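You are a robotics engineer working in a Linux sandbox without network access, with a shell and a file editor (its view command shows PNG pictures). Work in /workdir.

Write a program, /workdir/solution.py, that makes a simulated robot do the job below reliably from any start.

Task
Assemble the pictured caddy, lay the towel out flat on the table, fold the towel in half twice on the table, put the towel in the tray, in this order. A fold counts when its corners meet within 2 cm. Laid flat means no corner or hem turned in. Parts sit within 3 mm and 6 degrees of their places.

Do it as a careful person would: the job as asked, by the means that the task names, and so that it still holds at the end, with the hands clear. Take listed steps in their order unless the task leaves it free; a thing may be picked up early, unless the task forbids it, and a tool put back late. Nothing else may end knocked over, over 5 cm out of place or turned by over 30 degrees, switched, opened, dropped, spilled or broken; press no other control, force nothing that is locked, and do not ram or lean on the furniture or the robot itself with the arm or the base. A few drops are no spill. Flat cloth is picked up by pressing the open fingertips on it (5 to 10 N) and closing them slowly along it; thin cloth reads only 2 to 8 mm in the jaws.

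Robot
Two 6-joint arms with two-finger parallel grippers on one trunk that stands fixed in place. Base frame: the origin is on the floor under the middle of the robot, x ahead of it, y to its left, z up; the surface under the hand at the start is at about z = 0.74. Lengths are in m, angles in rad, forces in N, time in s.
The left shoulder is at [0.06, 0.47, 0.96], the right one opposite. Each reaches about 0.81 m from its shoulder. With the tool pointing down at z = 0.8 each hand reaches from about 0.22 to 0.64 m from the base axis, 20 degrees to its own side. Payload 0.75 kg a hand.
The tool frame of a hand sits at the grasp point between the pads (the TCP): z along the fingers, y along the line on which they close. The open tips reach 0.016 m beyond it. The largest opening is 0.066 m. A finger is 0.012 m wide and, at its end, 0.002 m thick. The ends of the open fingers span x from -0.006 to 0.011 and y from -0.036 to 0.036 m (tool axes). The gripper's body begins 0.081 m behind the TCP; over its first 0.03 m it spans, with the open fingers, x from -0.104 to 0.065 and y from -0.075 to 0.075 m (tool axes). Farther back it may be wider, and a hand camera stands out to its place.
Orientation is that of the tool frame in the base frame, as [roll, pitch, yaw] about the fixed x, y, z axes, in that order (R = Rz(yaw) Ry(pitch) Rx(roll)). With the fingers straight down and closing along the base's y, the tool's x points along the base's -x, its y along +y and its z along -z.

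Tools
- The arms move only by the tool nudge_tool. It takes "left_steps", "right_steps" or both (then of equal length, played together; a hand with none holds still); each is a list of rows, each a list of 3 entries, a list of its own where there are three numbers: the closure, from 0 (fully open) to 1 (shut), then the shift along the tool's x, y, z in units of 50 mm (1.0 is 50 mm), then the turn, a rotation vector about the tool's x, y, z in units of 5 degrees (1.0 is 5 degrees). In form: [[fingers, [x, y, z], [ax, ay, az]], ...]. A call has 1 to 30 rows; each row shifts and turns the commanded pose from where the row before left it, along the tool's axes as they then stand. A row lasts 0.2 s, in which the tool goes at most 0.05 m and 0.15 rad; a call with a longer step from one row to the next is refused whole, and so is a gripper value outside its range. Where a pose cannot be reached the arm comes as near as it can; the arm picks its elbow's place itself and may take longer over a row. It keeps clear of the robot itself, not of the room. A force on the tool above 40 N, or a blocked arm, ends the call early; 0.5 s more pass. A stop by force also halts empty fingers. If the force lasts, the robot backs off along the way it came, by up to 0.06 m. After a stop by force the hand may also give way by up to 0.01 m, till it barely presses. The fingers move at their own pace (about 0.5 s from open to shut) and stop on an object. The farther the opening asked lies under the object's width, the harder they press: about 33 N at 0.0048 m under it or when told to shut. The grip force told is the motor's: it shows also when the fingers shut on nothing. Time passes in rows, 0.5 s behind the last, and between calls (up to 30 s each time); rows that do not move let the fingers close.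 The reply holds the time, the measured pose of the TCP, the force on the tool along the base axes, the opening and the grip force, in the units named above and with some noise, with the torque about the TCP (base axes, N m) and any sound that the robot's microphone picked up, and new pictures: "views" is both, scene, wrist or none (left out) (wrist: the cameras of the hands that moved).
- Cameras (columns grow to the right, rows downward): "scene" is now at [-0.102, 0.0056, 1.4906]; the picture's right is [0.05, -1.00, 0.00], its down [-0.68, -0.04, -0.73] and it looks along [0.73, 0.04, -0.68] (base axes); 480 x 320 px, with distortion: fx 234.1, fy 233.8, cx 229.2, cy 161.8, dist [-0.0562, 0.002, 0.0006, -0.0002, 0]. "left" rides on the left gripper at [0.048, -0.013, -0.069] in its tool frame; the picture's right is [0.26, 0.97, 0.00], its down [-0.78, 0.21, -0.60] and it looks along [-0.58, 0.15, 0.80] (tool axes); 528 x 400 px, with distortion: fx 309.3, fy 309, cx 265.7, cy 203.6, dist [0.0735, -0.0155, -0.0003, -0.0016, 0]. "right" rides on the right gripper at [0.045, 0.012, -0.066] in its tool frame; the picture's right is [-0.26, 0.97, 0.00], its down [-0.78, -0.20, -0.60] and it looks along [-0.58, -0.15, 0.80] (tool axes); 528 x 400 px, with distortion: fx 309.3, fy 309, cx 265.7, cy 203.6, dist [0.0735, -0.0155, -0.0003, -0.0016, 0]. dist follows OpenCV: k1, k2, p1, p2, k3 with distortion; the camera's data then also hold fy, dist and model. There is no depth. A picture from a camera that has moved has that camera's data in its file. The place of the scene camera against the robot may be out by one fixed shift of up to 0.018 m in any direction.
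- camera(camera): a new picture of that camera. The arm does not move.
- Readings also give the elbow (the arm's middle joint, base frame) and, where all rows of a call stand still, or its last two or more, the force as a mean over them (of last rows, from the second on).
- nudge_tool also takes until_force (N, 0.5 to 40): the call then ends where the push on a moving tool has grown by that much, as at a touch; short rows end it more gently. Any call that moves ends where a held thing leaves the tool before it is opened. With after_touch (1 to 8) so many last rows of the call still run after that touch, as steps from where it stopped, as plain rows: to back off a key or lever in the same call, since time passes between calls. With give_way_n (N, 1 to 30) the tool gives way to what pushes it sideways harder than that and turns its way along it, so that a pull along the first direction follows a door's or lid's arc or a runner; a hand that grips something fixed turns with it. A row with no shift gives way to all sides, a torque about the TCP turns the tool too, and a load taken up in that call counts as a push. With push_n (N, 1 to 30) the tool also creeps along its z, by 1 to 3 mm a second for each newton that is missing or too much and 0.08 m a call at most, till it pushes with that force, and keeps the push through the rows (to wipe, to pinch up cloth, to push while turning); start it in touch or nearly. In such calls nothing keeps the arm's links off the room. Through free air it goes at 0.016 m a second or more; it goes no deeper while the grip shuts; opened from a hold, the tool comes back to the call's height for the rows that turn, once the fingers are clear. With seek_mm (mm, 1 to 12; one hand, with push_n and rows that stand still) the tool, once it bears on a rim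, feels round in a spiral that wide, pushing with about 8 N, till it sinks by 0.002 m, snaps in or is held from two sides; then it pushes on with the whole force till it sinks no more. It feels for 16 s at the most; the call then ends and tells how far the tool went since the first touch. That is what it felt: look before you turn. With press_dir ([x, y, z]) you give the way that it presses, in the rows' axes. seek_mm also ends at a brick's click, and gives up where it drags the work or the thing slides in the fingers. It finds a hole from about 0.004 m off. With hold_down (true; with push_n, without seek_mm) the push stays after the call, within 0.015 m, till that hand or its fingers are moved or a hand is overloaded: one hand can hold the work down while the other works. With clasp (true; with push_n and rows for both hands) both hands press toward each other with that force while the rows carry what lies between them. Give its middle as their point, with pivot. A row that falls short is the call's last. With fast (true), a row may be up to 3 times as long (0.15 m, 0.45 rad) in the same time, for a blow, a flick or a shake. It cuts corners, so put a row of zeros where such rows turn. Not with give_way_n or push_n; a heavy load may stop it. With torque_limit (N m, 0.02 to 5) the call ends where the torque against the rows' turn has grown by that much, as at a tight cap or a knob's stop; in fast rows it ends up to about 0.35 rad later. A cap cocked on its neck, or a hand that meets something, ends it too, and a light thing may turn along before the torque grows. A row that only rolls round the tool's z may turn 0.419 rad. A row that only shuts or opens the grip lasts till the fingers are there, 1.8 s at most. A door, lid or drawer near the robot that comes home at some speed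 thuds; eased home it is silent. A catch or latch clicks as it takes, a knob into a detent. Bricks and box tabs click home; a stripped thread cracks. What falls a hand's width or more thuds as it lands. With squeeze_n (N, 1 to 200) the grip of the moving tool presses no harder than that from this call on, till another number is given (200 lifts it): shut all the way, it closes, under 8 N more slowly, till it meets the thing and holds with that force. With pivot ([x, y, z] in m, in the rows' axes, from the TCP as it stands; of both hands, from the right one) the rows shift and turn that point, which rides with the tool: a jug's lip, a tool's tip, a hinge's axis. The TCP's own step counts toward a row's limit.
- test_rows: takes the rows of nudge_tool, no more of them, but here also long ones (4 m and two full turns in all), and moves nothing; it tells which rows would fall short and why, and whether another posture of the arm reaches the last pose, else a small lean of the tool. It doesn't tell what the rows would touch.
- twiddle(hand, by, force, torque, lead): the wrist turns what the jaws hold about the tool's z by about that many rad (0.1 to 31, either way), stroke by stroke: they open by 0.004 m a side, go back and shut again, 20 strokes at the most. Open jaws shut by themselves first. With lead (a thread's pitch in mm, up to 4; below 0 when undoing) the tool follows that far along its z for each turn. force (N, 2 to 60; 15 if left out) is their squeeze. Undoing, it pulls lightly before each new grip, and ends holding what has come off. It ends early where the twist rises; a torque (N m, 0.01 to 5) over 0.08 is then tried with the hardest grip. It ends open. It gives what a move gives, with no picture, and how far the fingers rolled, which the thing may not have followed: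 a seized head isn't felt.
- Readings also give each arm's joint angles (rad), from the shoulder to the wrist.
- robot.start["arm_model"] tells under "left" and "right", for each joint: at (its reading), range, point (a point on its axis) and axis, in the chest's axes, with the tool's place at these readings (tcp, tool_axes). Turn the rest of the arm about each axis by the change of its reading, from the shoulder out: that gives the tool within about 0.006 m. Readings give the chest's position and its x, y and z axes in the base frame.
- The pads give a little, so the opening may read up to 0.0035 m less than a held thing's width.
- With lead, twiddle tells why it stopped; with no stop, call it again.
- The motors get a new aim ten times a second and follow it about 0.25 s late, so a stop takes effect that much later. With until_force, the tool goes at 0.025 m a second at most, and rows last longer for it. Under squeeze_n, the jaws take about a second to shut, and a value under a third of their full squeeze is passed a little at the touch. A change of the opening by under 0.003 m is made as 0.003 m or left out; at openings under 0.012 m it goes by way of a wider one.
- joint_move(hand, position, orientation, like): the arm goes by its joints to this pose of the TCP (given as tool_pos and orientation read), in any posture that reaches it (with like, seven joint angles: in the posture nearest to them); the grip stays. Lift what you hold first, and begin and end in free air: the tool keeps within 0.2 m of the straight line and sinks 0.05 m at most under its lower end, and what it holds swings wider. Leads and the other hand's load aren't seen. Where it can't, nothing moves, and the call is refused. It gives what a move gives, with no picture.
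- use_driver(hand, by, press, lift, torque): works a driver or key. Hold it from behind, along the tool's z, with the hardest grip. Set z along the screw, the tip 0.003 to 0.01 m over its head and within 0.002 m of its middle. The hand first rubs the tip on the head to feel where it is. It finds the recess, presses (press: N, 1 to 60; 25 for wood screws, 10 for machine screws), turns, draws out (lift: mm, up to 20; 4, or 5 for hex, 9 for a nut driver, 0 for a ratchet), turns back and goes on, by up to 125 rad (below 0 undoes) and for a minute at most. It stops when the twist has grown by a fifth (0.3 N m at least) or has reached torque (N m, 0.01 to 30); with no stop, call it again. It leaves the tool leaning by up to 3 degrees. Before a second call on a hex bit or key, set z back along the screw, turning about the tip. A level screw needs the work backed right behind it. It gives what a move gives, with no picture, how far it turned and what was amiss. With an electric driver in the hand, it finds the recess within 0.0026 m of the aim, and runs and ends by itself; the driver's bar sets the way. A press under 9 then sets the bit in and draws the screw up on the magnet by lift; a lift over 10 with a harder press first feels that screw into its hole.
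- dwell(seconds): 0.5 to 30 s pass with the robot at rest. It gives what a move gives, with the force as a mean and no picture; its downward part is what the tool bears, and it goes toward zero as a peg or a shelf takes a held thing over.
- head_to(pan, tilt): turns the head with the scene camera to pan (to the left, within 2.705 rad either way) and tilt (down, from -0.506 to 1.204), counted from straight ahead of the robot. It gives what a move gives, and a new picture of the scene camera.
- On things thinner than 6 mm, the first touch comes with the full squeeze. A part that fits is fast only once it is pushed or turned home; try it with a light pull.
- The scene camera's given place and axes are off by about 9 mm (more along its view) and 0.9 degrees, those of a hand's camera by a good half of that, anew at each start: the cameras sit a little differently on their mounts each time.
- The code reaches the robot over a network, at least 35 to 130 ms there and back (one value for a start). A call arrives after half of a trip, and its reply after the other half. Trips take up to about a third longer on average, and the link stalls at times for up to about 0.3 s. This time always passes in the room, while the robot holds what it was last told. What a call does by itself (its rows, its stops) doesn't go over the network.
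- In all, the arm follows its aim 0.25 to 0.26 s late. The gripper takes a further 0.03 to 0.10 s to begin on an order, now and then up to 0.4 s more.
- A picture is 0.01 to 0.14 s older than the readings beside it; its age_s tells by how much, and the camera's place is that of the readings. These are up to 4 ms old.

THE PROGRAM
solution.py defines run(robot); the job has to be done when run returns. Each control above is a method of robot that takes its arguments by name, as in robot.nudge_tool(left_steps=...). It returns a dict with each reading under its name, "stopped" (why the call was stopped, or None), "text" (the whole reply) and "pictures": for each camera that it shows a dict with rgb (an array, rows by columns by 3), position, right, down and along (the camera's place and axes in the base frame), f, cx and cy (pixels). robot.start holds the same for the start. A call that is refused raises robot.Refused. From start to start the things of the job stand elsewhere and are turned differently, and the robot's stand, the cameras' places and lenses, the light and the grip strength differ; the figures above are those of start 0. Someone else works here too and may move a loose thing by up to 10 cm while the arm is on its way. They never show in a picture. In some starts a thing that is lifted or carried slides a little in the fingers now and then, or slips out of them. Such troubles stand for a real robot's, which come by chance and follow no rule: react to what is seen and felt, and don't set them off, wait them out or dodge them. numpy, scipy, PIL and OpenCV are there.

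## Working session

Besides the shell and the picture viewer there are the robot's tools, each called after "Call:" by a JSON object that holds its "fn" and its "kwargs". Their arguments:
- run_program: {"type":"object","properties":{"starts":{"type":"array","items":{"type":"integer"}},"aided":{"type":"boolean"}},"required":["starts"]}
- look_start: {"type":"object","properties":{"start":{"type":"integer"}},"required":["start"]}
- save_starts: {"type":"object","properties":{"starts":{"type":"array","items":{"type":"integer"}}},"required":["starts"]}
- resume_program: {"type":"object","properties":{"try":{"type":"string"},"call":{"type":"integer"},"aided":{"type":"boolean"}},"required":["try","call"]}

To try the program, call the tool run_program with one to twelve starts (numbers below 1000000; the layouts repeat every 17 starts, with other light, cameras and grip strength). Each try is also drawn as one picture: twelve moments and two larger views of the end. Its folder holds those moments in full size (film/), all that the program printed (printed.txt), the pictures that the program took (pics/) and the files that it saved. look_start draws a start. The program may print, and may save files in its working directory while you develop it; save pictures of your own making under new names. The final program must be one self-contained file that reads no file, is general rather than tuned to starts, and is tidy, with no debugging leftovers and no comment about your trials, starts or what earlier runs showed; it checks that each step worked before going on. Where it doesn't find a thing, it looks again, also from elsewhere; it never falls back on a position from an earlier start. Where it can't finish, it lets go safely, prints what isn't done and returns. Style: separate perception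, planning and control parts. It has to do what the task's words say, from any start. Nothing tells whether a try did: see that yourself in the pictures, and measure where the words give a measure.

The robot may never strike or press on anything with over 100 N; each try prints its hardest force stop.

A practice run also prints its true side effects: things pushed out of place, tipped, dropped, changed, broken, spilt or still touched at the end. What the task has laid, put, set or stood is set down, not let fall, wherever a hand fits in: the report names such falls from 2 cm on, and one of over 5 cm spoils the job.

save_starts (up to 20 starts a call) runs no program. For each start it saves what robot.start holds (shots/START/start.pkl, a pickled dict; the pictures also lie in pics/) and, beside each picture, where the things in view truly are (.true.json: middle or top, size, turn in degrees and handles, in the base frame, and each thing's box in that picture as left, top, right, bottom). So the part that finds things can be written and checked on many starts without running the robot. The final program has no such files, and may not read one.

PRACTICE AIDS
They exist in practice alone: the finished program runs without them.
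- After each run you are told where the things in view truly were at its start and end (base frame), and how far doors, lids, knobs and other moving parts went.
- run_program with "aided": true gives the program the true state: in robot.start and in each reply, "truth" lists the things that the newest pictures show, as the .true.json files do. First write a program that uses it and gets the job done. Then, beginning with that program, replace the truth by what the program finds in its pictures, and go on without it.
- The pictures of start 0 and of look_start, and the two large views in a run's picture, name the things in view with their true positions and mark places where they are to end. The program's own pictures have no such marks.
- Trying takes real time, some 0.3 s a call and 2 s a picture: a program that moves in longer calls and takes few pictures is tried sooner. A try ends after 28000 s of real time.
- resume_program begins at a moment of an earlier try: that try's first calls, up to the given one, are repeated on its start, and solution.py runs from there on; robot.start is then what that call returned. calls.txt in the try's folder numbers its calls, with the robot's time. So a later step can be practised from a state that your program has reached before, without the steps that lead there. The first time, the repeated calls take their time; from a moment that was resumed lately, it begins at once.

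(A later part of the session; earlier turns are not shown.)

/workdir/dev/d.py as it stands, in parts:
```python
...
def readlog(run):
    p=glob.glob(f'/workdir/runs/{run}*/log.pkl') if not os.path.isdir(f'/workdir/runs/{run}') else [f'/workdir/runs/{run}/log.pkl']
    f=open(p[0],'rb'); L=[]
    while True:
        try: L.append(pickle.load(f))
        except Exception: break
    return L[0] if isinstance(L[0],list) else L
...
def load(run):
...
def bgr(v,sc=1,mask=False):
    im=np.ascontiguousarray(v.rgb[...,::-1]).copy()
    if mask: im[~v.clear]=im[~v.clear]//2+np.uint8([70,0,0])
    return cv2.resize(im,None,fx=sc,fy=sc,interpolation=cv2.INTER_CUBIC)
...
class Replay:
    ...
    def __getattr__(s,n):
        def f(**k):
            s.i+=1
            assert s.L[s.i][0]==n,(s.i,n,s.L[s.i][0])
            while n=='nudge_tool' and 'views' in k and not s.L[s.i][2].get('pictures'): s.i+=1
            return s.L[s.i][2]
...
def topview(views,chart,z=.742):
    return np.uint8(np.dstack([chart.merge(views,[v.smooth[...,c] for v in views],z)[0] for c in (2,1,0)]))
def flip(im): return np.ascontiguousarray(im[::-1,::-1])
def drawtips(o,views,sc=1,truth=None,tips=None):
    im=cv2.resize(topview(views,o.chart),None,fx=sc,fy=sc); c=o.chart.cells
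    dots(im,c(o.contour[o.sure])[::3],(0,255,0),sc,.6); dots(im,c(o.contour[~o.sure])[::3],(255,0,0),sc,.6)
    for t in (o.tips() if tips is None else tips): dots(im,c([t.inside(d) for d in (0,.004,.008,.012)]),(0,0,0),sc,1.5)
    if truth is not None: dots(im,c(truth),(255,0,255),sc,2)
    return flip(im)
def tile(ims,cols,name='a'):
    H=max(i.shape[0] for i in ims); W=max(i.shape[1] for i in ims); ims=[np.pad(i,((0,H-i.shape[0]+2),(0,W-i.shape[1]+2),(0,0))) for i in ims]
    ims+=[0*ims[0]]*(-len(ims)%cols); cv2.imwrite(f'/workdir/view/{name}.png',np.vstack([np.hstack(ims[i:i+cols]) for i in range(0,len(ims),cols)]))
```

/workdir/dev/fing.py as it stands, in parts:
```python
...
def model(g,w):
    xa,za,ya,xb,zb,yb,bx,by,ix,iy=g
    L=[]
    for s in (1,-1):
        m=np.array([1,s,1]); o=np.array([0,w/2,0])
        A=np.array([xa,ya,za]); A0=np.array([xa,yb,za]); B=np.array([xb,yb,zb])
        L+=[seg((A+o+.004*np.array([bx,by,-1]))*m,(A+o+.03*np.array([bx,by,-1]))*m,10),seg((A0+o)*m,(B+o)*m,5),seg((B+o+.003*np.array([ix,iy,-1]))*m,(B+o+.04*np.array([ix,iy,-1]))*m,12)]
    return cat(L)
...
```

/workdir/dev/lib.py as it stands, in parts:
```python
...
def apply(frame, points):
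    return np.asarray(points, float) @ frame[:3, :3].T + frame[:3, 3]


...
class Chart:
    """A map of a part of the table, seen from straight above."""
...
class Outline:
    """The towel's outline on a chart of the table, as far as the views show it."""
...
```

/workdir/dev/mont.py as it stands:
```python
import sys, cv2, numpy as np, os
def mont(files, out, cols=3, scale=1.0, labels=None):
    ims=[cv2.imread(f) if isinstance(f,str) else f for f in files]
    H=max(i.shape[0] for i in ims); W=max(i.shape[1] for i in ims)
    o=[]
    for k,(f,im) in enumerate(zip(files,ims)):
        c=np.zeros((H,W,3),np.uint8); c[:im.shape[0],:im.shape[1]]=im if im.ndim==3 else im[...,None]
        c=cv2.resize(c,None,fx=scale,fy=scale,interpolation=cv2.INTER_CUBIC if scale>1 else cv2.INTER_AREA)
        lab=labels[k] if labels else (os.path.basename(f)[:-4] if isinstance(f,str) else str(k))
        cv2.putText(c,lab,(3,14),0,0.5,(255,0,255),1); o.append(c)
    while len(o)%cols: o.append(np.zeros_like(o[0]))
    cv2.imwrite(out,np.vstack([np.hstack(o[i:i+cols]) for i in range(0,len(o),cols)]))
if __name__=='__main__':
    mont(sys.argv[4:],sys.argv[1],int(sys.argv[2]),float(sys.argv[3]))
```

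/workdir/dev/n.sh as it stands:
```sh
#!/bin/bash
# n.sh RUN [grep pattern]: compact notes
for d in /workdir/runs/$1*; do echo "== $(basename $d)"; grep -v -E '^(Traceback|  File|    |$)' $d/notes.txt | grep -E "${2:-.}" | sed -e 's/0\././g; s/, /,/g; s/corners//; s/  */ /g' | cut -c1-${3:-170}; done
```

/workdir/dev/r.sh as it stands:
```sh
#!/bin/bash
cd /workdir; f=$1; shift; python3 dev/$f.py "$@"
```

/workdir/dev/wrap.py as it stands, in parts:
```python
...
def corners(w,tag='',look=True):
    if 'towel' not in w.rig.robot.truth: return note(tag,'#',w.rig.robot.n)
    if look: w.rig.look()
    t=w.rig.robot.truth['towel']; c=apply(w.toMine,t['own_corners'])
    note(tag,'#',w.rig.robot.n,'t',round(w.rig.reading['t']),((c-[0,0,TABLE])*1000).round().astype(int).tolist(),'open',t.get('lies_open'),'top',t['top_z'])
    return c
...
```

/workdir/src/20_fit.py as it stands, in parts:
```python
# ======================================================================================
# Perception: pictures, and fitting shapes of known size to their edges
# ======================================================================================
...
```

```bash
cd /workdir && for n in 17 25 28; do dev/n.sh 048_start$n 'free|tail|trail|pinch|diagonal|peak|survey|MOVE|RETRY|hem' 150; done
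```

```text
== 048_start17
survey # 29 t 90 [[549,221,1],[430,112,12],[527,190,57],[529,413,1]] open .25 top .818
 free [540,433] 85 .2
 pinch # 40 l 1 at [539,413] ax 70 lean 5 w .0015 c 3 [-4,-3,-13] []
trail # 44 t 138 [[520,154,1],[295,-5,2],[557,105,71],[577,90,353]] open .2 top 1.126
 tail [54,8] dist 313 angle 85
 pinch # 52 r 1 at [302,0] ax -144 lean 5 w .0019 c 1 [-2,0,20] []
diagonal # 55 t 165 [[291,102,1],[518,-56,115],[380,285,1],[530,401,72]] open .48 top .855
 peak [290,103] 89
 pinch # 66 r 1 at [301,98] ax -172 lean 12 w .0 c 0 [-18,3,-7] []
 pinch # 74 r 1 at [290,93] ax -172 lean 10 w .0 c 0 [-19,4,-8] []
 pinch # 83 r 1 at [278,94] ax -169 lean 10 w .0 c 0 [-13,8,-8] []
RETRY # 83 a tip of the towel could not be pinched up <- lay_flat take_long_hem take_tip
survey # 90 t 245 [[349,258,1],[489,192,1],[399,201,8],[531,211,15]] open .19 top .807
 free [350,260] 100 .4
 pinch # 101 l 1 at [354,253] ax 126 lean 5 w .0017 c 0 [0,0,5] []
trail # 105 t 287 [[587,116,368],[481,160,70],[302,115,12],[404,64,6]] open .22 top 1.111
 tail [64,126] dist 283 angle 100
 pinch # 113 r 1 at [311,122] ax -175 lean 21 w .0019 c 2 [0,-9,11] []
diagonal # 116 t 313 [[523,437,95],[482,181,16],[519,-61,110],[430,90,8]] open .26 top .85
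 hem 489 wav 70 [69,128] False area .33
RETRY # 116 the towel did not open along its diagonal <- lay_flat take_long_hem upper_peak
survey # 121 t 330 [[385,479,8],[407,182,20],[461,-29,20],[424,70,8]] open .32 top .779
 hem 507 wav 11 [78,88] False area .31
 free [364,-33] 85 2.3
 pinch # 135 l 1 at [367,-27] ax 49 lean 7 w .0019 c 2 [92,-20,-14] []
trail # 139 t 382 [[450,60,1],[336,112,4],[649,86,316],[559,63,159]] open .18 top 1.115
 tail [58,88] dist 290 angle 62
 pinch # 145 r 1 at [301,90] ax -173 lean 12 w .0075 c 1 [43,30,-2] []
diagonal # 148 t 405 [[371,53,14],[602,26,66],[585,362,96],[409,440,25]] open .5 top .868
 hem 404 wav 27 [110,93] False area .83
 peak [380,49] 93
 pinch # 160 r 1 at [379,58] ax -151 lean 12 w .0017 c 0 [1,-4,13] []
MOVE turn 420
survey # 166 t 448 [[517,-18,27],[289,142,5],[583,354,17],[379,401,14]] open .46 top .791
 hem 349 wav 74 [103,158] False area .62
 free [389,406] 98 .7
 pinch # 179 l 1 at [388,401] ax 152 lean 5 w .0017 c 3 [-2,-3,20] []
trail # 183 t 494 [[324,88,29],[305,108,1],[577,30,81],[582,124,378]] open .25 top 1.118
 tail [56,92] dist 296 angle 97
 pinch # 190 r 1 at [304,93] ax 157 lean 12 w .002 c 1 [2,12,-10] [[15,2,21]]
diagonal # 193 t 523 [[490,41,48],[510,-48,83],[396,249,1],[523,438,108]] open .37 top .867
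 left peak on top # 193 False
 peak [357,143] 129
 pinch # 202 r 1 at [364,180] ax 156 lean 43 w .0 c 2 [31,68,-16] []
 pinch # 208 r 1 at [383,151] ax 176 lean 40 w .0 c 2 [16,91,-28] []
 pinch # 217 r 1 at [347,180] ax 178 lean 43 w .0 c 2 [50,75,-6] []
RETRY # 217 a tip of the towel could not be pinched up <- lay_flat take_long_hem take_tip
survey # 224 t 595 [[381,300,1],[525,178,5],[432,225,25],[544,187,19]] open .19 top .808
 free [358,131] 93 .7
 pinch # 235 l 1 at [350,116] ax -17 lean 5 w .0063 c 2 [52,126,16] []
RETRY # 240 a move ended early: stopped in row 3 (left hand): the force on the tool passed its limit at 40 N (the readings are from after the stop); t
survey # 247 t 666 [[343,307,1],[336,237,26],[356,239,30],[469,261,11]] open .16 top .829
 free [376,145] 121 1.4
 pinch # 259 l 1 at [368,153] ax 100 lean 5 w .0034 c 2 [-6,78,9] []
trail # 263 t 711 [[572,67,203],[646,147,300],[574,117,84],[608,230,37]] open .11 top 1.138
 tail [391,141] dist 49 angle 52
RETRY # 267 the towel is not where it was seen <- lay_flat take_diagonal take_tip tip_toward
survey # 271 t 728 [[591,144,17],[688,246,26],[583,147,20],[620,229,14]] open .16 top .826
 free [662,127] 87 1.1
== 048_start25
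survey # 28 t 80 [[532,238,1],[404,291,34],[469,364,7],[689,434,1]] open .28 top .8
 free [417,267] 124 .8
 pinch # 41 l 1 at [415,289] ax 9 lean 2 w .0033 c 1 [-1,-1,36] []
trail # 45 t 129 [[642,120,155],[582,163,395],[569,209,2],[570,143,1]] open .1 top 1.135
 tail [315,111] dist 35 angle 101
 pinch # 57 l 1 at [577,156] ax 38 lean 12 w .0025 c 3 [-1,-15,5] [[-8,46,-4]]
trail # 61 t 166 [[373,87,1],[575,157,1],[588,177,332],[545,104,160]] open .19 top 1.133
 tail [124,55] dist 234 angle 89
 pinch # 70 r 1 at [379,92] ax -166 lean 29 w .0019 c 0 [-1,6,-5] []
diagonal # 73 t 197 [[532,-5,84],[323,146,1],[525,520,78],[472,372,10]] open .44 top .864
 peak [321,151] 94
 pinch # 85 r 1 at [300,170] ax 179 lean 34 w .0 c 1 [39,-17,-6] []
 pinch # 94 r 1 at [342,156] ax -171 lean 40 w .0018 c 1 [-11,-11,-6] []
MOVE turn 411
survey # 101 t 254 [[340,67,13],[500,51,3],[518,484,3],[472,460,1]] open .61 top .791
 free [581,44] 91 .6
 pinch # 113 l 1 at [579,52] ax 91 lean 40 w .0019 c 1 [-74,-10,0] []
trail # 117 t 303 [[556,144,162],[558,208,332],[417,119,1],[372,124,1]] open .23 top 1.119
 tail [118,26] dist 252 angle 143
 pinch # 126 r 1 at [399,71] ax -160 lean 26 w .0018 c 2 [28,53,-7] []
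diagonal # 129 t 331 [[434,394,1],[517,496,42],[480,73,1],[488,6,76]] open .25 top .853
RETRY # 129 the towel did not open along its diagonal <- lay_flat take_long_hem upper_peak
survey # 135 t 348 [[422,401,1],[437,488,4],[377,47,5],[434,7,23]] open .39 top .788
 free [375,53] 108 1.1
 pinch # 147 l 1 at [388,56] ax 24 lean 2 w .0019 c 2 [3,-3,3] [[20,-56,-9]]
trail # 151 t 396 [[525,114,16],[461,149,1],[598,153,374],[564,165,354]] open .12 top 1.124
 tail [219,78] dist 136 angle 105
 pinch # 161 l 1 at [481,109] ax 56 lean 2 w .0027 c 1 [-18,33,-6] [[39,3,9]]
trail # 165 t 429 [[612,214,133],[603,176,338],[493,158,2],[388,61,1]] open .17 top 1.125
 tail [121,20] dist 250 angle 103
 pinch # 173 r 1 at [376,65] ax -157 lean 23 w .0025 c 3 [-7,10,-3] []
diagonal # 176 t 460 [[394,388,1],[541,505,73],[362,122,11],[525,3,88]] open .4 top .858
 peak [368,124] 94
 pinch # 190 r 1 at [343,156] ax 176 lean 34 w .0 c 2 [34,-26,5] []
 pinch # 197 r 1 at [383,129] ax -169 lean 40 w .0024 c 2 [0,6,0] []
MOVE turn 414
survey # 204 t 515 [[484,305,1],[511,481,1],[500,44,3],[419,78,20]] open .3 top .792
 free [386,87] 78 .9
 pinch # 216 l 1 at [396,94] ax 9 lean 2 w .0024 c 3 [14,-38,6] []
trail # 220 t 562 [[400,107,1],[435,138,14],[657,164,159],[621,134,372]] open .22 top 1.126
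 tail [145,84] dist 207 angle 112
 pinch # 230 l 1 at [400,117] ax 50 lean 2 w .0019 c 0 [5,-2,4] [[24,5,-4]]
trail # 234 t 601 [[597,153,372],[654,187,93],[322,3,1],[501,78,22]] open .22 top 1.124
 tail [73,-31] dist 315 angle 56
 pinch # 242 r 1 at [328,10] ax -136 lean 2 w .0016 c 2 [-1,1,16] []
== 048_start28
survey # 28 t 82 [[532,177,14],[431,111,4],[385,261,20],[534,379,1]] open .25 top .81
 free [529,386] 77 .7
 pinch # 40 l 1 at [521,379] ax 12 lean 2 w .0022 c 3 [0,0,-1] []
trail # 44 t 135 [[478,120,1],[370,63,4],[576,178,62],[606,134,365]] open .21 top 1.119
 tail [83,86] dist 269 angle 87
 pinch # 51 r 1 at [349,91] ax 178 lean 20 w .0 c 1 [11,-24,1] []
 pinch # 59 r 1 at [345,85] ax -180 lean 17 w .0026 c 1 [5,-28,2] []
diagonal # 62 t 180 [[476,48,1],[505,-27,47],[331,325,1],[536,456,91]] open .42 top .85
 hem 304 wav 31 [104,127] False area .68
 left peak on top # 62 True
 peak [332,332] 94
 pinch # 71 l 1 at [339,314] ax 38 lean 2 w .0019 c 2 [-5,5,-2] []
MOVE turn 420
survey # 78 t 214 [[413,-24,1],[501,53,2],[501,477,4],[274,401,14]] open .73 top .773
 hem 470 wav 14 [119,114] False area .78
 pinch # 85 l 1 at [281,401] ax 15 lean 2 w .0019 c 3 [0,-1,23] []
 pinch # 86 r 1 at [399,-14] ax -165 lean 2 w .0029 c 0 [1,1,1] []
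MOVE turn 431
survey # 93 t 247 [[498,15,3],[393,15,1],[319,458,4],[478,471,13]] open .69 top .762
 hem 437 wav 6 [103,139] False area .74
 pinch # 100 l 1 at [329,442] ax 4 lean 2 w .0019 c 2 [0,14,1] []
 pinch # 101 r 1 at [381,13] ax -176 lean 3 w .0029 c 1 [1,9,5] []
MOVE turn 431
survey # 108 t 285 [[389,-1,1],[492,38,2],[491,474,8],[313,456,8]] open .71 top .761
 hem 472 wav 13 [91,102] False area .76
 pinch # 116 l 1 at [322,445] ax 7 lean 2 w .0019 c 3 [-1,11,7] []
 pinch # 117 r 1 at [376,12] ax -173 lean 3 w .0038 c 0 [3,0,13] []
MOVE turn 431
survey # 124 t 325 [[512,20,3],[399,17,1],[283,435,8],[487,471,12]] open .71 top .776
 hem 434 wav 4 [108,137] False area .76
 free [586,47] 88 .3
 pinch # 137 l 1 at [571,50] ax 5 lean 43 w .0032 c 0 [-43,-34,-7] []
trail # 141 t 370 [[615,99,292],[609,208,197],[418,141,1],[458,115,1]] open .2 top 1.115
 tail [158,72] dist 197 angle 111
 pinch # 151 l 1 at [420,86] ax 41 lean 2 w .0022 c 3 [32,20,-12] [[-1,49,-12]]
trail # 155 t 399 [[511,6,12],[363,96,5],[650,158,134],[584,116,318]] open .17 top 1.117
 tail [111,87] dist 241 angle 102
 pinch # 163 r 1 at [367,109] ax -171 lean 32 w .0019 c 1 [4,-15,17] []
diagonal # 166 t 424 [[499,35,3],[532,-42,116],[449,332,12],[543,395,79]] open .25 top .88
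 hem 322 wav 28 [120,94] False area .48
 peak [462,342] 102
 pinch # 176 l 1 at [469,384] ax 160 lean 2 w .0026 c 3 [31,-36,-6] []
MOVE turn 420
survey # 184 t 466 [[466,74,1],[531,17,2],[473,409,5],[563,402,9]] open .31 top .795
 hem 463 wav 41 [108,108] False area .35
 free [562,16] 102 2.8
 pinch # 196 l 1 at [581,16] ax 68 lean 40 w .0 c 1 [-44,10,-1] []
 pinch # 204 l 1 at [590,14] ax 50 lean 37 w .0 c 1 [-49,19,-6] []
 pinch # 213 l 1 at [572,4] ax 63 lean 37 w .0 c 1 [-36,24,-3] []
RETRY # 213 a tip of the towel could not be pinched up <- lay_flat take_diagonal take_tip
survey # 217 t 534 [[465,74,1],[527,18,2],[473,409,6],[562,402,10]] open .31 top .79
 hem 415 wav 13 [104,103] False area .34
 free [503,480] 75 .8
 pinch # 228 l 1 at [499,469] ax 102 lean 2 w .0019 c 2 [-23,-53,-8] []
trail # 232 t 574 [[415,117,1],[351,135,1],[611,76,192],[555,107,276]] open .23 top 1.109
 tail [86,94] dist 262 angle 153
 pinch # 239 r 1 at [344,119] ax 178 lean 26 w .0022 c 1 [6,20,0] []
diagonal # 242 t 598 [[401,66,1],[534,-16,91],[469,381,13],[587,448,6]] open .3 top .861
 hem 335 wav 25 [118,100] False area .52
 peak [399,71] 93
 pinch # 253 r 1 at [419,69] ax -173 lean 29 w .0 c 0 [-28,4,-3] []
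 pinch # 263 r 1 at [405,62] ax -154 lean 26 w .0006 c 0 [-28,-2,-4] []
 pinch # 273 r 1 at [389,53] ax -150 lean 14 w .0 c 0 [-13,-3,-9] []
RETRY # 273 a tip of the towel could not be pinched up <- lay_flat take_long_hem take_tip
survey # 279 t 676 [[352,275,1],[340,213,19],[557,259,1],[537,201,22]] open .23 top .81
```

```bash
cd /workdir && for n in 18 19 20 21 22 23 24 26 27; do dev/n.sh 048_start$n 'free|tail|trail|pinch|diagonal|peak|survey|MOVE|RETRY|hem' 130 | awk '{print} /MOVE turn/{c++} c==1&&/survey/{getline; print; exit}' | head -22; done
```

```text
== 048_start18
survey # 28 t 80 [[541,239,5],[423,238,1],[559,284,41],[675,395,1]] open .25 top .801
 free [670,403] 101 1.2
 pinch # 42 l 1 at [667,397] ax 141 lean 20 w .0018 c 3 [-2,3,0] []
trail # 46 t 132 [[441,149,17],[398,115,15],[714,167,68],[647,149,363]] open .2 top 1.113
 tail [113,70] dist 242 angle 109
 pinch # 54 r 1 at [400,135] ax 137 lean 37 w .0 c 1 [-13,-12,4] [[39,19,6]]
 pinch # 61 r 1 at [408,126] ax 152 lean 34 w .0018 c 1 [-8,-14,22] [[36,44,7]]
diagonal # 64 t 168 [[376,162,1],[567,-22,117],[441,321,1],[570,476,91]] open .44 top .857
 peak [373,165] 88
 pinch # 75 r 1 at [395,173] ax 167 lean 49 w .0018 c 0 [-2,-14,9] []
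MOVE turn 389
survey # 82 t 208 [[536,46,3],[332,36,1],[394,466,1],[538,452,9]] open .72 top .773
 hem 428 wav 12 [150,88] False area .75
== 048_start19
survey # 28 t 82 [[557,187,9],[469,136,2],[562,246,29],[565,444,1]] open .24 top .814
 free [559,453] 73 1.0
 pinch # 41 l 1 at [557,435] ax 51 lean 2 w .0024 c 3 [15,-11,5] []
trail # 45 t 135 [[445,38,2],[339,20,4],[533,119,81],[594,98,381]] open .19 top 1.134
 tail [96,28] dist 268 angle 94
 pinch # 52 r 1 at [351,27] ax -141 lean 2 w .0018 c 1 [4,-5,17] []
diagonal # 55 t 159 [[484,31,13],[521,-60,107],[361,315,1],[521,418,93]] open .33 top .853
 peak [361,314] 92
 pinch # 65 l 1 at [375,313] ax -17 lean 2 w .0018 c 2 [-2,-2,7] []
MOVE turn 420
survey # 71 t 192 [[314,-31,1],[442,-1,6],[503,456,14],[288,427,19]] open .71 top .774
 hem 462 wav 4 [124,94] False area .74
== 048_start20
survey # 28 t 82 [[580,322,2],[458,253,29],[499,312,69],[584,549,1]] open .24 top .819
 free [585,550] 96 .7
 pinch # 39 l 1 at [580,542] ax 54 lean 5 w .002 c 3 [3,-3,-1] []
trail # 47 t 140 [[419,176,2],[359,125,1],[465,293,67],[558,264,362]] open .25 top 1.114
 tail [112,8] dist 255 angle 100
 pinch # 55 r 1 at [361,117] ax -160 lean 29 w .002 c 1 [-6,13,-6] []
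diagonal # 58 t 170 [[321,108,1],[505,-12,77],[357,352,1],[524,489,90]] open .47 top .843
 left peak on top # 58 False
 peak [322,110] 86
 pinch # 68 r 1 at [335,109] ax -159 lean 26 w .001 c 0 [-1,5,0] []
 pinch # 77 r 1 at [323,107] ax -155 lean 23 w .0015 c 0 [1,1,12] []
MOVE turn 420
survey # 84 t 220 [[490,100,2],[285,110,13],[286,581,1],[463,561,13]] open .78 top .757
 hem 469 wav 5 [90,98] True area .82
== 048_start21
survey # 29 t 85 [[550,311,1],[407,309,1],[430,451,1],[633,516,1]] open .3 top .794
 free [630,514] 91 .7
 pinch # 41 l 1 at [624,515] ax 19 lean 2 w .0018 c 3 [1,-2,4] []
trail # 45 t 138 [[437,88,26],[358,53,5],[515,209,60],[592,201,363]] open .19 top 1.114
 tail [107,-16] dist 278 angle 85
 pinch # 52 r 1 at [360,63] ax 78 lean 17 w .0018 c 1 [8,-3,16] []
diagonal # 55 t 166 [[318,122,1],[521,13,111],[340,366,1],[523,491,96]] open .46 top .851
 left peak on top # 55 False
 peak [318,123] 90
 pinch # 65 r 1 at [332,122] ax -159 lean 32 w .0018 c 0 [0,-1,11] []
MOVE turn 420
survey # 72 t 202 [[518,91,1],[305,122,1],[294,572,1],[514,557,5]] open .72 top .761
 hem 462 wav 13 [92,133] False area .71
== 048_start22
survey # 28 t 87 [[540,150,4],[432,129,33],[520,178,57],[566,416,1]] open .23 top .81
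 free [430,306] 97 1.1
 pinch # 39 l 1 at [438,300] ax 122 lean 2 w .0043 c 2 [50,-107,48] []
trail # 43 t 132 [[634,56,1],[696,34,89],[648,43,230],[586,39,120]] open .08 top 1.127
 tail [404,83] dist 65 angle 87
RETRY # 46 a place on the towel is out of reach <- lay_flat take_diagonal take_tip tip_pinch edge_pinch pinch_pose
survey # 50 t 147 [[636,60,1],[696,49,1],[712,141,3],[610,60,22]] open .19 top .825
RETRY # 51 no posture from which to look <- lay_flat free_corner survey survey_postures
survey # 52 t 147 [[636,60,1],[696,49,1],[712,141,3],[610,60,22]] open .19 top .825
RETRY # 53 no posture from which to look <- lay_flat free_corner survey survey_postures
survey # 54 t 147 [[636,60,1],[696,49,1],[712,141,3],[610,60,22]] open .19 top .825
RETRY # 55 no posture from which to look <- lay_flat free_corner survey survey_postures
survey # 56 t 147 [[636,60,1],[696,49,1],[712,141,3],[610,60,22]] open .19 top .825
RETRY # 57 no posture from which to look <- lay_flat free_corner survey survey_postures
survey # 58 t 147 [[636,60,1],[696,49,1],[712,141,3],[610,60,22]] open .19 top .825
RETRY # 59 no posture from which to look <- lay_flat free_corner survey survey_postures
survey # 60 t 147 [[636,60,1],[696,49,1],[712,141,3],[610,60,22]] open .19 top .825
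RETRY # 61 no posture from which to look <- lay_flat free_corner survey survey_postures
survey # 62 t 147 [[636,60,1],[696,49,1],[712,141,3],[610,60,22]] open .19 top .825
RETRY # 63 no posture from which to look <- lay_flat free_corner survey survey_postures
survey # 64 t 147 [[636,60,1],[696,49,1],[712,141,3],[610,60,22]] open .19 top .825
== 048_start23
survey # 28 t 88 [[517,207,20],[404,172,1],[477,338,32],[620,392,1]] open .26 top .812
 free [614,394] 88 .6
 pinch # 40 l 1 at [611,395] ax 4 lean 5 w .0018 c 3 [-1,-4,1] []
trail # 44 t 139 [[448,7,16],[361,-23,1],[526,128,61],[590,115,369]] open .21 top 1.122
 tail [119,-10] dist 265 angle 87
 pinch # 51 r 1 at [370,-19] ax -134 lean 5 w .0018 c 1 [0,-2,15] []
diagonal # 54 t 163 [[279,86,2],[519,-55,112],[362,315,1],[524,435,94]] open .51 top .852
 peak [278,89] 89
 pinch # 64 r 1 at [289,85] ax -167 lean 10 w .0 c 0 [0,8,3] []
 pinch # 73 r 1 at [287,91] ax -176 lean 10 w .0018 c 0 [-1,-2,6] []
MOVE turn 420
survey # 79 t 210 [[537,7,6],[270,0,1],[284,473,1],[509,460,5]] open .73 top .759
 hem 474 wav 3 [95,84] True area .75
== 048_start24
survey # 28 t 88 [[573,221,2],[458,166,1],[546,236,46],[647,438,1]] open .28 top .798
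 free [646,441] 90 .6
 pinch # 39 l 1 at [642,419] ax 22 lean 6 w .0023 c 3 [-10,15,-9] []
trail # 43 t 134 [[528,18,7],[388,13,14],[589,128,53],[641,139,355]] open .18 top 1.116
 tail [92,44] dist 267 angle 162
 pinch # 51 r 1 at [392,31] ax -140 lean 3 w .0017 c 1 [3,-4,19] []
diagonal # 54 t 164 [[339,100,1],[567,-55,116],[402,292,1],[573,458,86]] open .49 top .856
 left peak on top # 54 False
 peak [338,103] 90
 pinch # 66 r 1 at [351,99] ax 163 lean 20 w .0017 c 0 [4,11,-9] []
MOVE turn 420
survey # 73 t 202 [[582,25,19],[337,14,1],[341,486,1],[559,477,3]] open .72 top .759
 hem 463 wav 2 [91,95] True area .72
== 048_start26
survey # 30 t 91 [[483,227,1],[348,273,4],[390,324,22],[620,429,1]] open .27 top .8
 free [615,430] 89 .8
 pinch # 44 l 1 at [610,428] ax 23 lean 5 w .0022 c 3 [0,0,-1] []
trail # 48 t 143 [[474,69,5],[334,28,5],[509,211,63],[591,162,368]] open .2 top 1.118
 tail [83,8] dist 287 angle 109
 pinch # 57 r 1 at [339,37] ax -125 lean 5 w .0019 c 1 [2,-2,13] []
diagonal # 60 t 170 [[423,110,1],[523,-8,110],[333,357,1],[526,483,92]] open .37 top .851
 left peak on top # 60 True
 peak [332,360] 91
 pinch # 71 l 1 at [341,356] ax -18 lean 10 w .0 c 2 [-9,-1,-14] []
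 pinch # 77 l 1 at [334,355] ax -17 lean 10 w .0019 c 2 [0,-2,-1] []
MOVE turn 420
survey # 84 t 220 [[337,9,1],[491,39,3],[598,481,1],[276,469,10]] open .8 top .771
 hem 471 wav 6 [99,85] True area .82
== 048_start27
survey # 29 t 84 [[504,272,25],[395,239,1],[531,328,55],[548,430,4]] open .23 top .805
 free [486,505] 84 .5
 pinch # 43 l 1 at [487,492] ax 110 lean 2 w .0 c 3 [84,-20,-13] []
 pinch # 52 l 1 at [477,497] ax 123 lean 2 w .0 c 3 [97,0,-13] []
 pinch # 60 l 1 at [470,503] ax 125 lean 2 w .0 c 3 [98,3,-14] []
RETRY # 60 a tip of the towel could not be pinched up <- lay_flat take_diagonal take_tip
survey # 64 t 164 [[507,275,26],[394,239,1],[538,347,46],[565,504,1]] open .26 top .797
 free [565,508] 89 .3
 pinch # 76 l 1 at [556,503] ax 34 lean 2 w .0019 c 3 [3,-5,2] []
trail # 80 t 206 [[514,37,13],[375,46,16],[586,171,59],[642,135,370]] open .22 top 1.122
 tail [85,35] dist 278 angle 113
 pinch # 89 r 1 at [378,59] ax -153 lean 14 w .0017 c 1 [3,-6,21] []
diagonal # 92 t 232 [[331,106,1],[567,-32,124],[403,313,1],[579,457,94]] open .5 top .864
 left peak on top # 92 False
 peak [333,107] 92
 pinch # 104 r 1 at [345,106] ax -166 lean 26 w .0017 c 0 [0,-2,9] []
MOVE turn 420
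survey # 111 t 271 [[567,23,2],[325,23,1],[333,498,1],[555,491,6]] open .71 top .761
 hem 473 wav 3 [97,93] True area .73
```

```bash
cd /workdir && dev/r.sh t52 048 '^diagonal' 1 6
```

```text
(no output)
```

View /workdir/view/a.png

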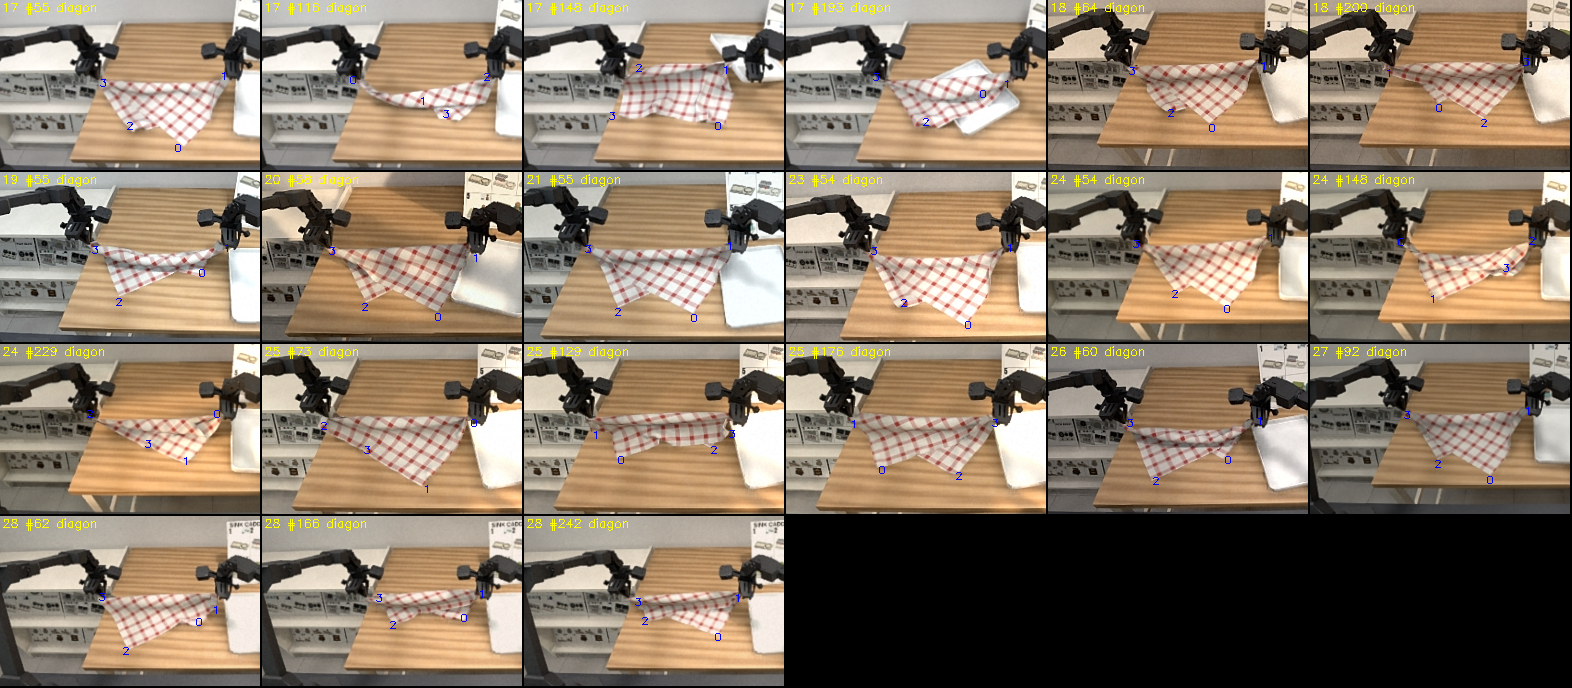

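```bash
cd /workdir && cat > dev/t56.py <<'E'
# t56.py RUN_startK:call[:side] ... : the last hand picture taken in a move before a call, with its close-up outline
from d import *
ims=[]; cache={}
for a in sys.argv[1:]:
    run,call=a.split(':')[:2]; run='048_start'+run if run.isdigit() else run
    if run not in cache: cache[run]=load(run),readlog(run)
    (rig,V,T),L=cache[run]; w=rig.w
    i=next(i for i in range(int(call),0,-1) if L[i][0]=='nudge_tool' and L[i][2].get('pictures'))
    for side in ('left','right'):
        for v in V[side]:
            if v.call!=i or (a.count(':')==2 and a[-1]!=side[0]): continue
            tool=getattr(rig,side).model.tool(v.joints); p=apply(tool,[-.04,0,.136]); c=apply(w.toMine,v.truth['towel']['own_corners'])
            ch=Chart(p-.12,p+.12,.001)
            try: o=Outline([v],ch,w); im=drawtips(o,[v],1.25,c[:,:2])
            except Failure as e: im=flip(cv2.resize(topview([v],ch),None,fx=1.25,fy=1.25))
            raw=cv2.resize(bgr(v),None,fx=.75,fy=.75); cv2.putText(raw,f'{a} #{i}',(2,11),0,.4,(0,255,255)); ims.append(np.hstack([raw,im[:300]]))
tile(ims,2)
E
grep -n "class View" -A45 src/20_fit.py | head -80; dev/r.sh t56 24:74 25:85 25:190 27:43 28:196 28:253 17:66
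```

```text
97:class View:
98-    """One picture. Its pose follows the calibration of the camera that took it."""
99-
100-    def __init__(self, camera, picture, joints=None, width=None):
101-        self.camera, self.joints, self.width = camera, joints, width
102-        self.rgb = picture["rgb"]
103-        self.smooth = cv2.GaussianBlur(self.rgb.astype(np.float32), (0, 0), 0.8)
104-        self.tones = tones(self.smooth) - camera.wood
105-        if camera.wood.any():
106-            self.tones[(self.smooth[..., 0] > 248) & (self.smooth[..., 2] > 200), :2] = WHITE  # overexposed
107-        self.clear = self.unhidden()
108-
109-    def tool(self):
110-        return np.eye(4) if self.joints is None else self.camera.model.tool(self.joints)
111-
112-    def pose(self):
113-        return self.tool() @ self.camera.pose()
114-
115-    def eye(self):
116-        return self.pose()[:3, 3]
117-
118-    def project(self, points):
119-        """Pixels of points in the base frame; those behind the camera land far outside."""
120-        local = apply(inverse(self.pose()), points)
121-        return np.where(local[..., 2:] > 0.005, self.camera.project(local), -1e4)
122-
123-    def rays(self, pixels):
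124-        return self.camera.rays(pixels) @ self.pose()[:3, :3].T
125-
126-    def on_level(self, pixels, z):
127-        rays, eye = self.rays(pixels), self.eye()
128-        return eye + rays * ((z - eye[2]) / np.minimum(rays[:, 2:], -1e-6))
129-
130-    def unhidden(self):
131-        """Mask of the pixels that show neither the black arms nor this hand's fingers."""
132-        value = cv2.GaussianBlur(self.rgb.max(2), (0, 0), 1.0)
133-        dark = (value < 0.27 * np.percentile(value, 90)) & (self.tones[..., 0] > -0.5)
134-        hidden = grown(shrunk(dark, 2 if self.joints is None else 5), 2 if self.joints is None else 5)
135-        hidden = hidden.astype(np.uint8)
136-        if self.joints is not None:
137-            for side in (1, -1):
138-                back, end, inner = finger_lines(np.sign(self.camera.seat[1, 3]), side)
139-                points = np.vstack([back, end, inner, 2 * back[0] - back[1], 2 * inner[1] - inner[0]])
140-                fill_hull(hidden, self.project(apply(self.tool(), points + [0, side * self.width / 2, 0])))
141-        hidden[[0, 1, -1]] = hidden[:, [0, -1]] = 1
142-        return ~grown(hidden, 2 if self.joints is None else 4)
```

View /workdir/view/a.png

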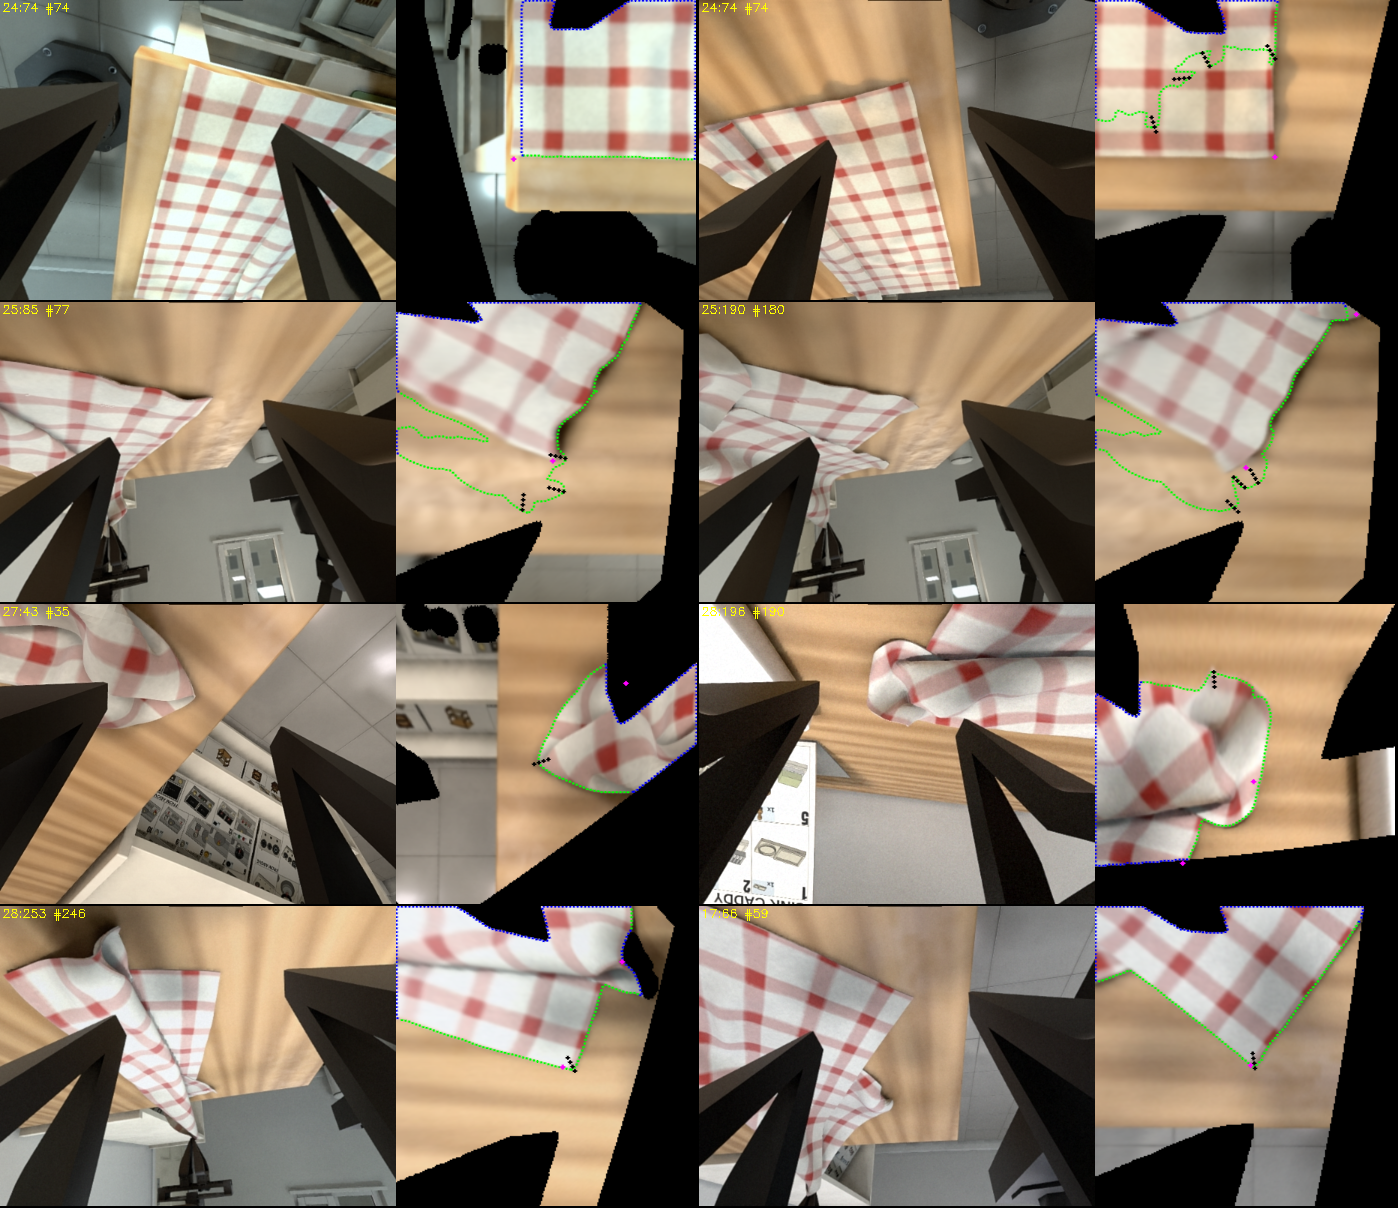

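```bash
cd /workdir && sed -n 1,96p src/20_fit.py; grep -n "class Chart" -A42 src/20_fit.py; grep -n "^WHITE\|^def shrunk\|^def grown\|^def lookup" -A3 src/*.py | head -40
```

```text
# ======================================================================================
# Perception: pictures, and fitting shapes of known size to their edges
# ======================================================================================

FINE = 4  # searches that reach no more pixels than this go by any edge, wider ones by colour
WOOD, WHITE = (0.0, 0.0), (-0.2, -0.27)  # colours, counted from that of the table top
TEAL, OLIVE, YELLOW = (-0.95, -0.18), (-0.27, 0.2), (-0.12, 0.11)


def tones(rgb):
    """Per pixel: two log colour ratios, which hardly change with the light, and log brightness."""
    logs = np.log(rgb + 8)
    return np.dstack([logs[..., 0] - logs[..., 1], logs[..., 1] - logs[..., 2], logs.mean(2)])


def sample(image, pixels):
    pixels = np.asarray(pixels, np.float32)
    return cv2.remap(image, pixels[..., 0], pixels[..., 1], cv2.INTER_LINEAR,
                     borderMode=cv2.BORDER_REPLICATE)


def lookup(mask, pixels, outside=False):
    """The values of a mask at the pixels nearest to the given ones."""
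    column, row = np.moveaxis(np.clip(np.round(pixels), -1, 9999).astype(int), -1, 0)
    inside = (column >= 0) & (row >= 0) & (column < mask.shape[1]) & (row < mask.shape[0])
    return np.where(inside, mask[row * inside, column * inside], outside)


def disc(radius):
    return cv2.getStructuringElement(cv2.MORPH_ELLIPSE, (2 * radius + 1, 2 * radius + 1))


def grown(mask, radius):
    return cv2.dilate(mask.astype(np.uint8), disc(radius)) > 0


def shrunk(mask, radius):
    return cv2.erode(mask.astype(np.uint8), disc(radius)) > 0


def fill_hull(image, pixels, value=1):
    hull = cv2.convexHull(np.round(np.clip(pixels, -4000, 4000)).astype(np.int32))
    cv2.fillConvexPoly(image, hull, value)


class Camera:
    """A camera's lens, its colour cast and the error of its mount."""

    def __init__(self, picture, model=None, joints=None, width=None):
        self.model = model
        self.seat = stated_pose(picture)  # on the tool, or in the room for the scene camera
        self.mount = Unknown(0.02, 0.02, 0.02, 0.012, 0.012, 0.018)
        if model:
            self.seat, self.mount = inverse(model.tool(joints)) @ self.seat, model.mount
        self.focal = np.array([picture["f"], picture["fy"]])
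        self.centre = np.array([picture["cx"], picture["cy"]])
        self.distortion = np.array(picture["dist"], float)
        self.wood = np.zeros(3, np.float32)
        self.wood = wood_tone(View(self, picture, joints, width))

    def pose(self):
        return self.seat @ small_pose(self.mount.value)

    def project(self, local):
        x, y = np.moveaxis(local[..., :2] / np.maximum(local[..., 2:], 1e-3), -1, 0)
        k1, k2, p1, p2, _ = self.distortion
        r2 = np.minimum(x * x + y * y, 2.5)
        gain = 1 + k1 * r2 + k2 * r2 * r2
        bent = [x * gain + 2 * p1 * x * y + p2 * (r2 + 2 * x * x),
                y * gain + 2 * p2 * x * y + p1 * (r2 + 2 * y * y)]
        return np.stack(bent, -1) * self.focal + self.centre

    def rays(self, pixels):
        plain = (np.asarray(pixels, float).reshape(-1, 1, 2) - self.centre) / self.focal
        flat = cv2.undistortPoints(plain, np.eye(3), self.distortion).reshape(-1, 2)
        return unit(np.c_[flat, np.ones(len(flat))])


def stated_pose(picture):
    """The camera's pose as the robot reports it."""
    u, _, v = np.linalg.svd(np.column_stack([picture[k] for k in ("right", "down", "along")]))
    return pose(u @ v, picture["position"])


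def finger_lines(camera_side, side):
    """The back, end and inner edge of one finger as its hand's camera sees them: three lines
    in the tool frame, with y counted from the pad."""
    if side == camera_side:
        corner, end, back = [9.8, 1.2, 13.4], [[9.8, -0.1, 13.4], [-0.3, -0.1, 13.9]], [0.193, 0.456, -1]
    else:
        corner, end, back = [8.9, 1.2, 15.3], [[8.9, 0.3, 15.3], [-1.4, 0.3, 15.1]], [0.221, 0.367, -1]
    corner, end, back, inner = np.array(corner), np.array(end), np.array(back), np.array([-0.345, 0.093, -1])
    return [np.array(line) * [1, side, 1] / 1000 for line in
            ([corner + 30 * back, corner + 2 * back], end, [end[1] + 2 * inner, end[1] + 35 * inner])]


src/20_fit.py:22:def lookup(mask, pixels, outside=False):
src/20_fit.py-23-    """The values of a mask at the pixels nearest to the given ones."""
src/20_fit.py-24-    column, row = np.moveaxis(np.clip(np.round(pixels), -1, 9999).astype(int), -1, 0)
src/20_fit.py-25-    inside = (column >= 0) & (row >= 0) & (column < mask.shape[1]) & (row < mask.shape[0])
--
src/20_fit.py:33:def grown(mask, radius):
src/20_fit.py-34-    return cv2.dilate(mask.astype(np.uint8), disc(radius)) > 0
src/20_fit.py-35-
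src/20_fit.py-36-
src/20_fit.py:37:def shrunk(mask, radius):
src/20_fit.py-38-    return cv2.erode(mask.astype(np.uint8), disc(radius)) > 0
src/20_fit.py-39-
src/20_fit.py-40-
```

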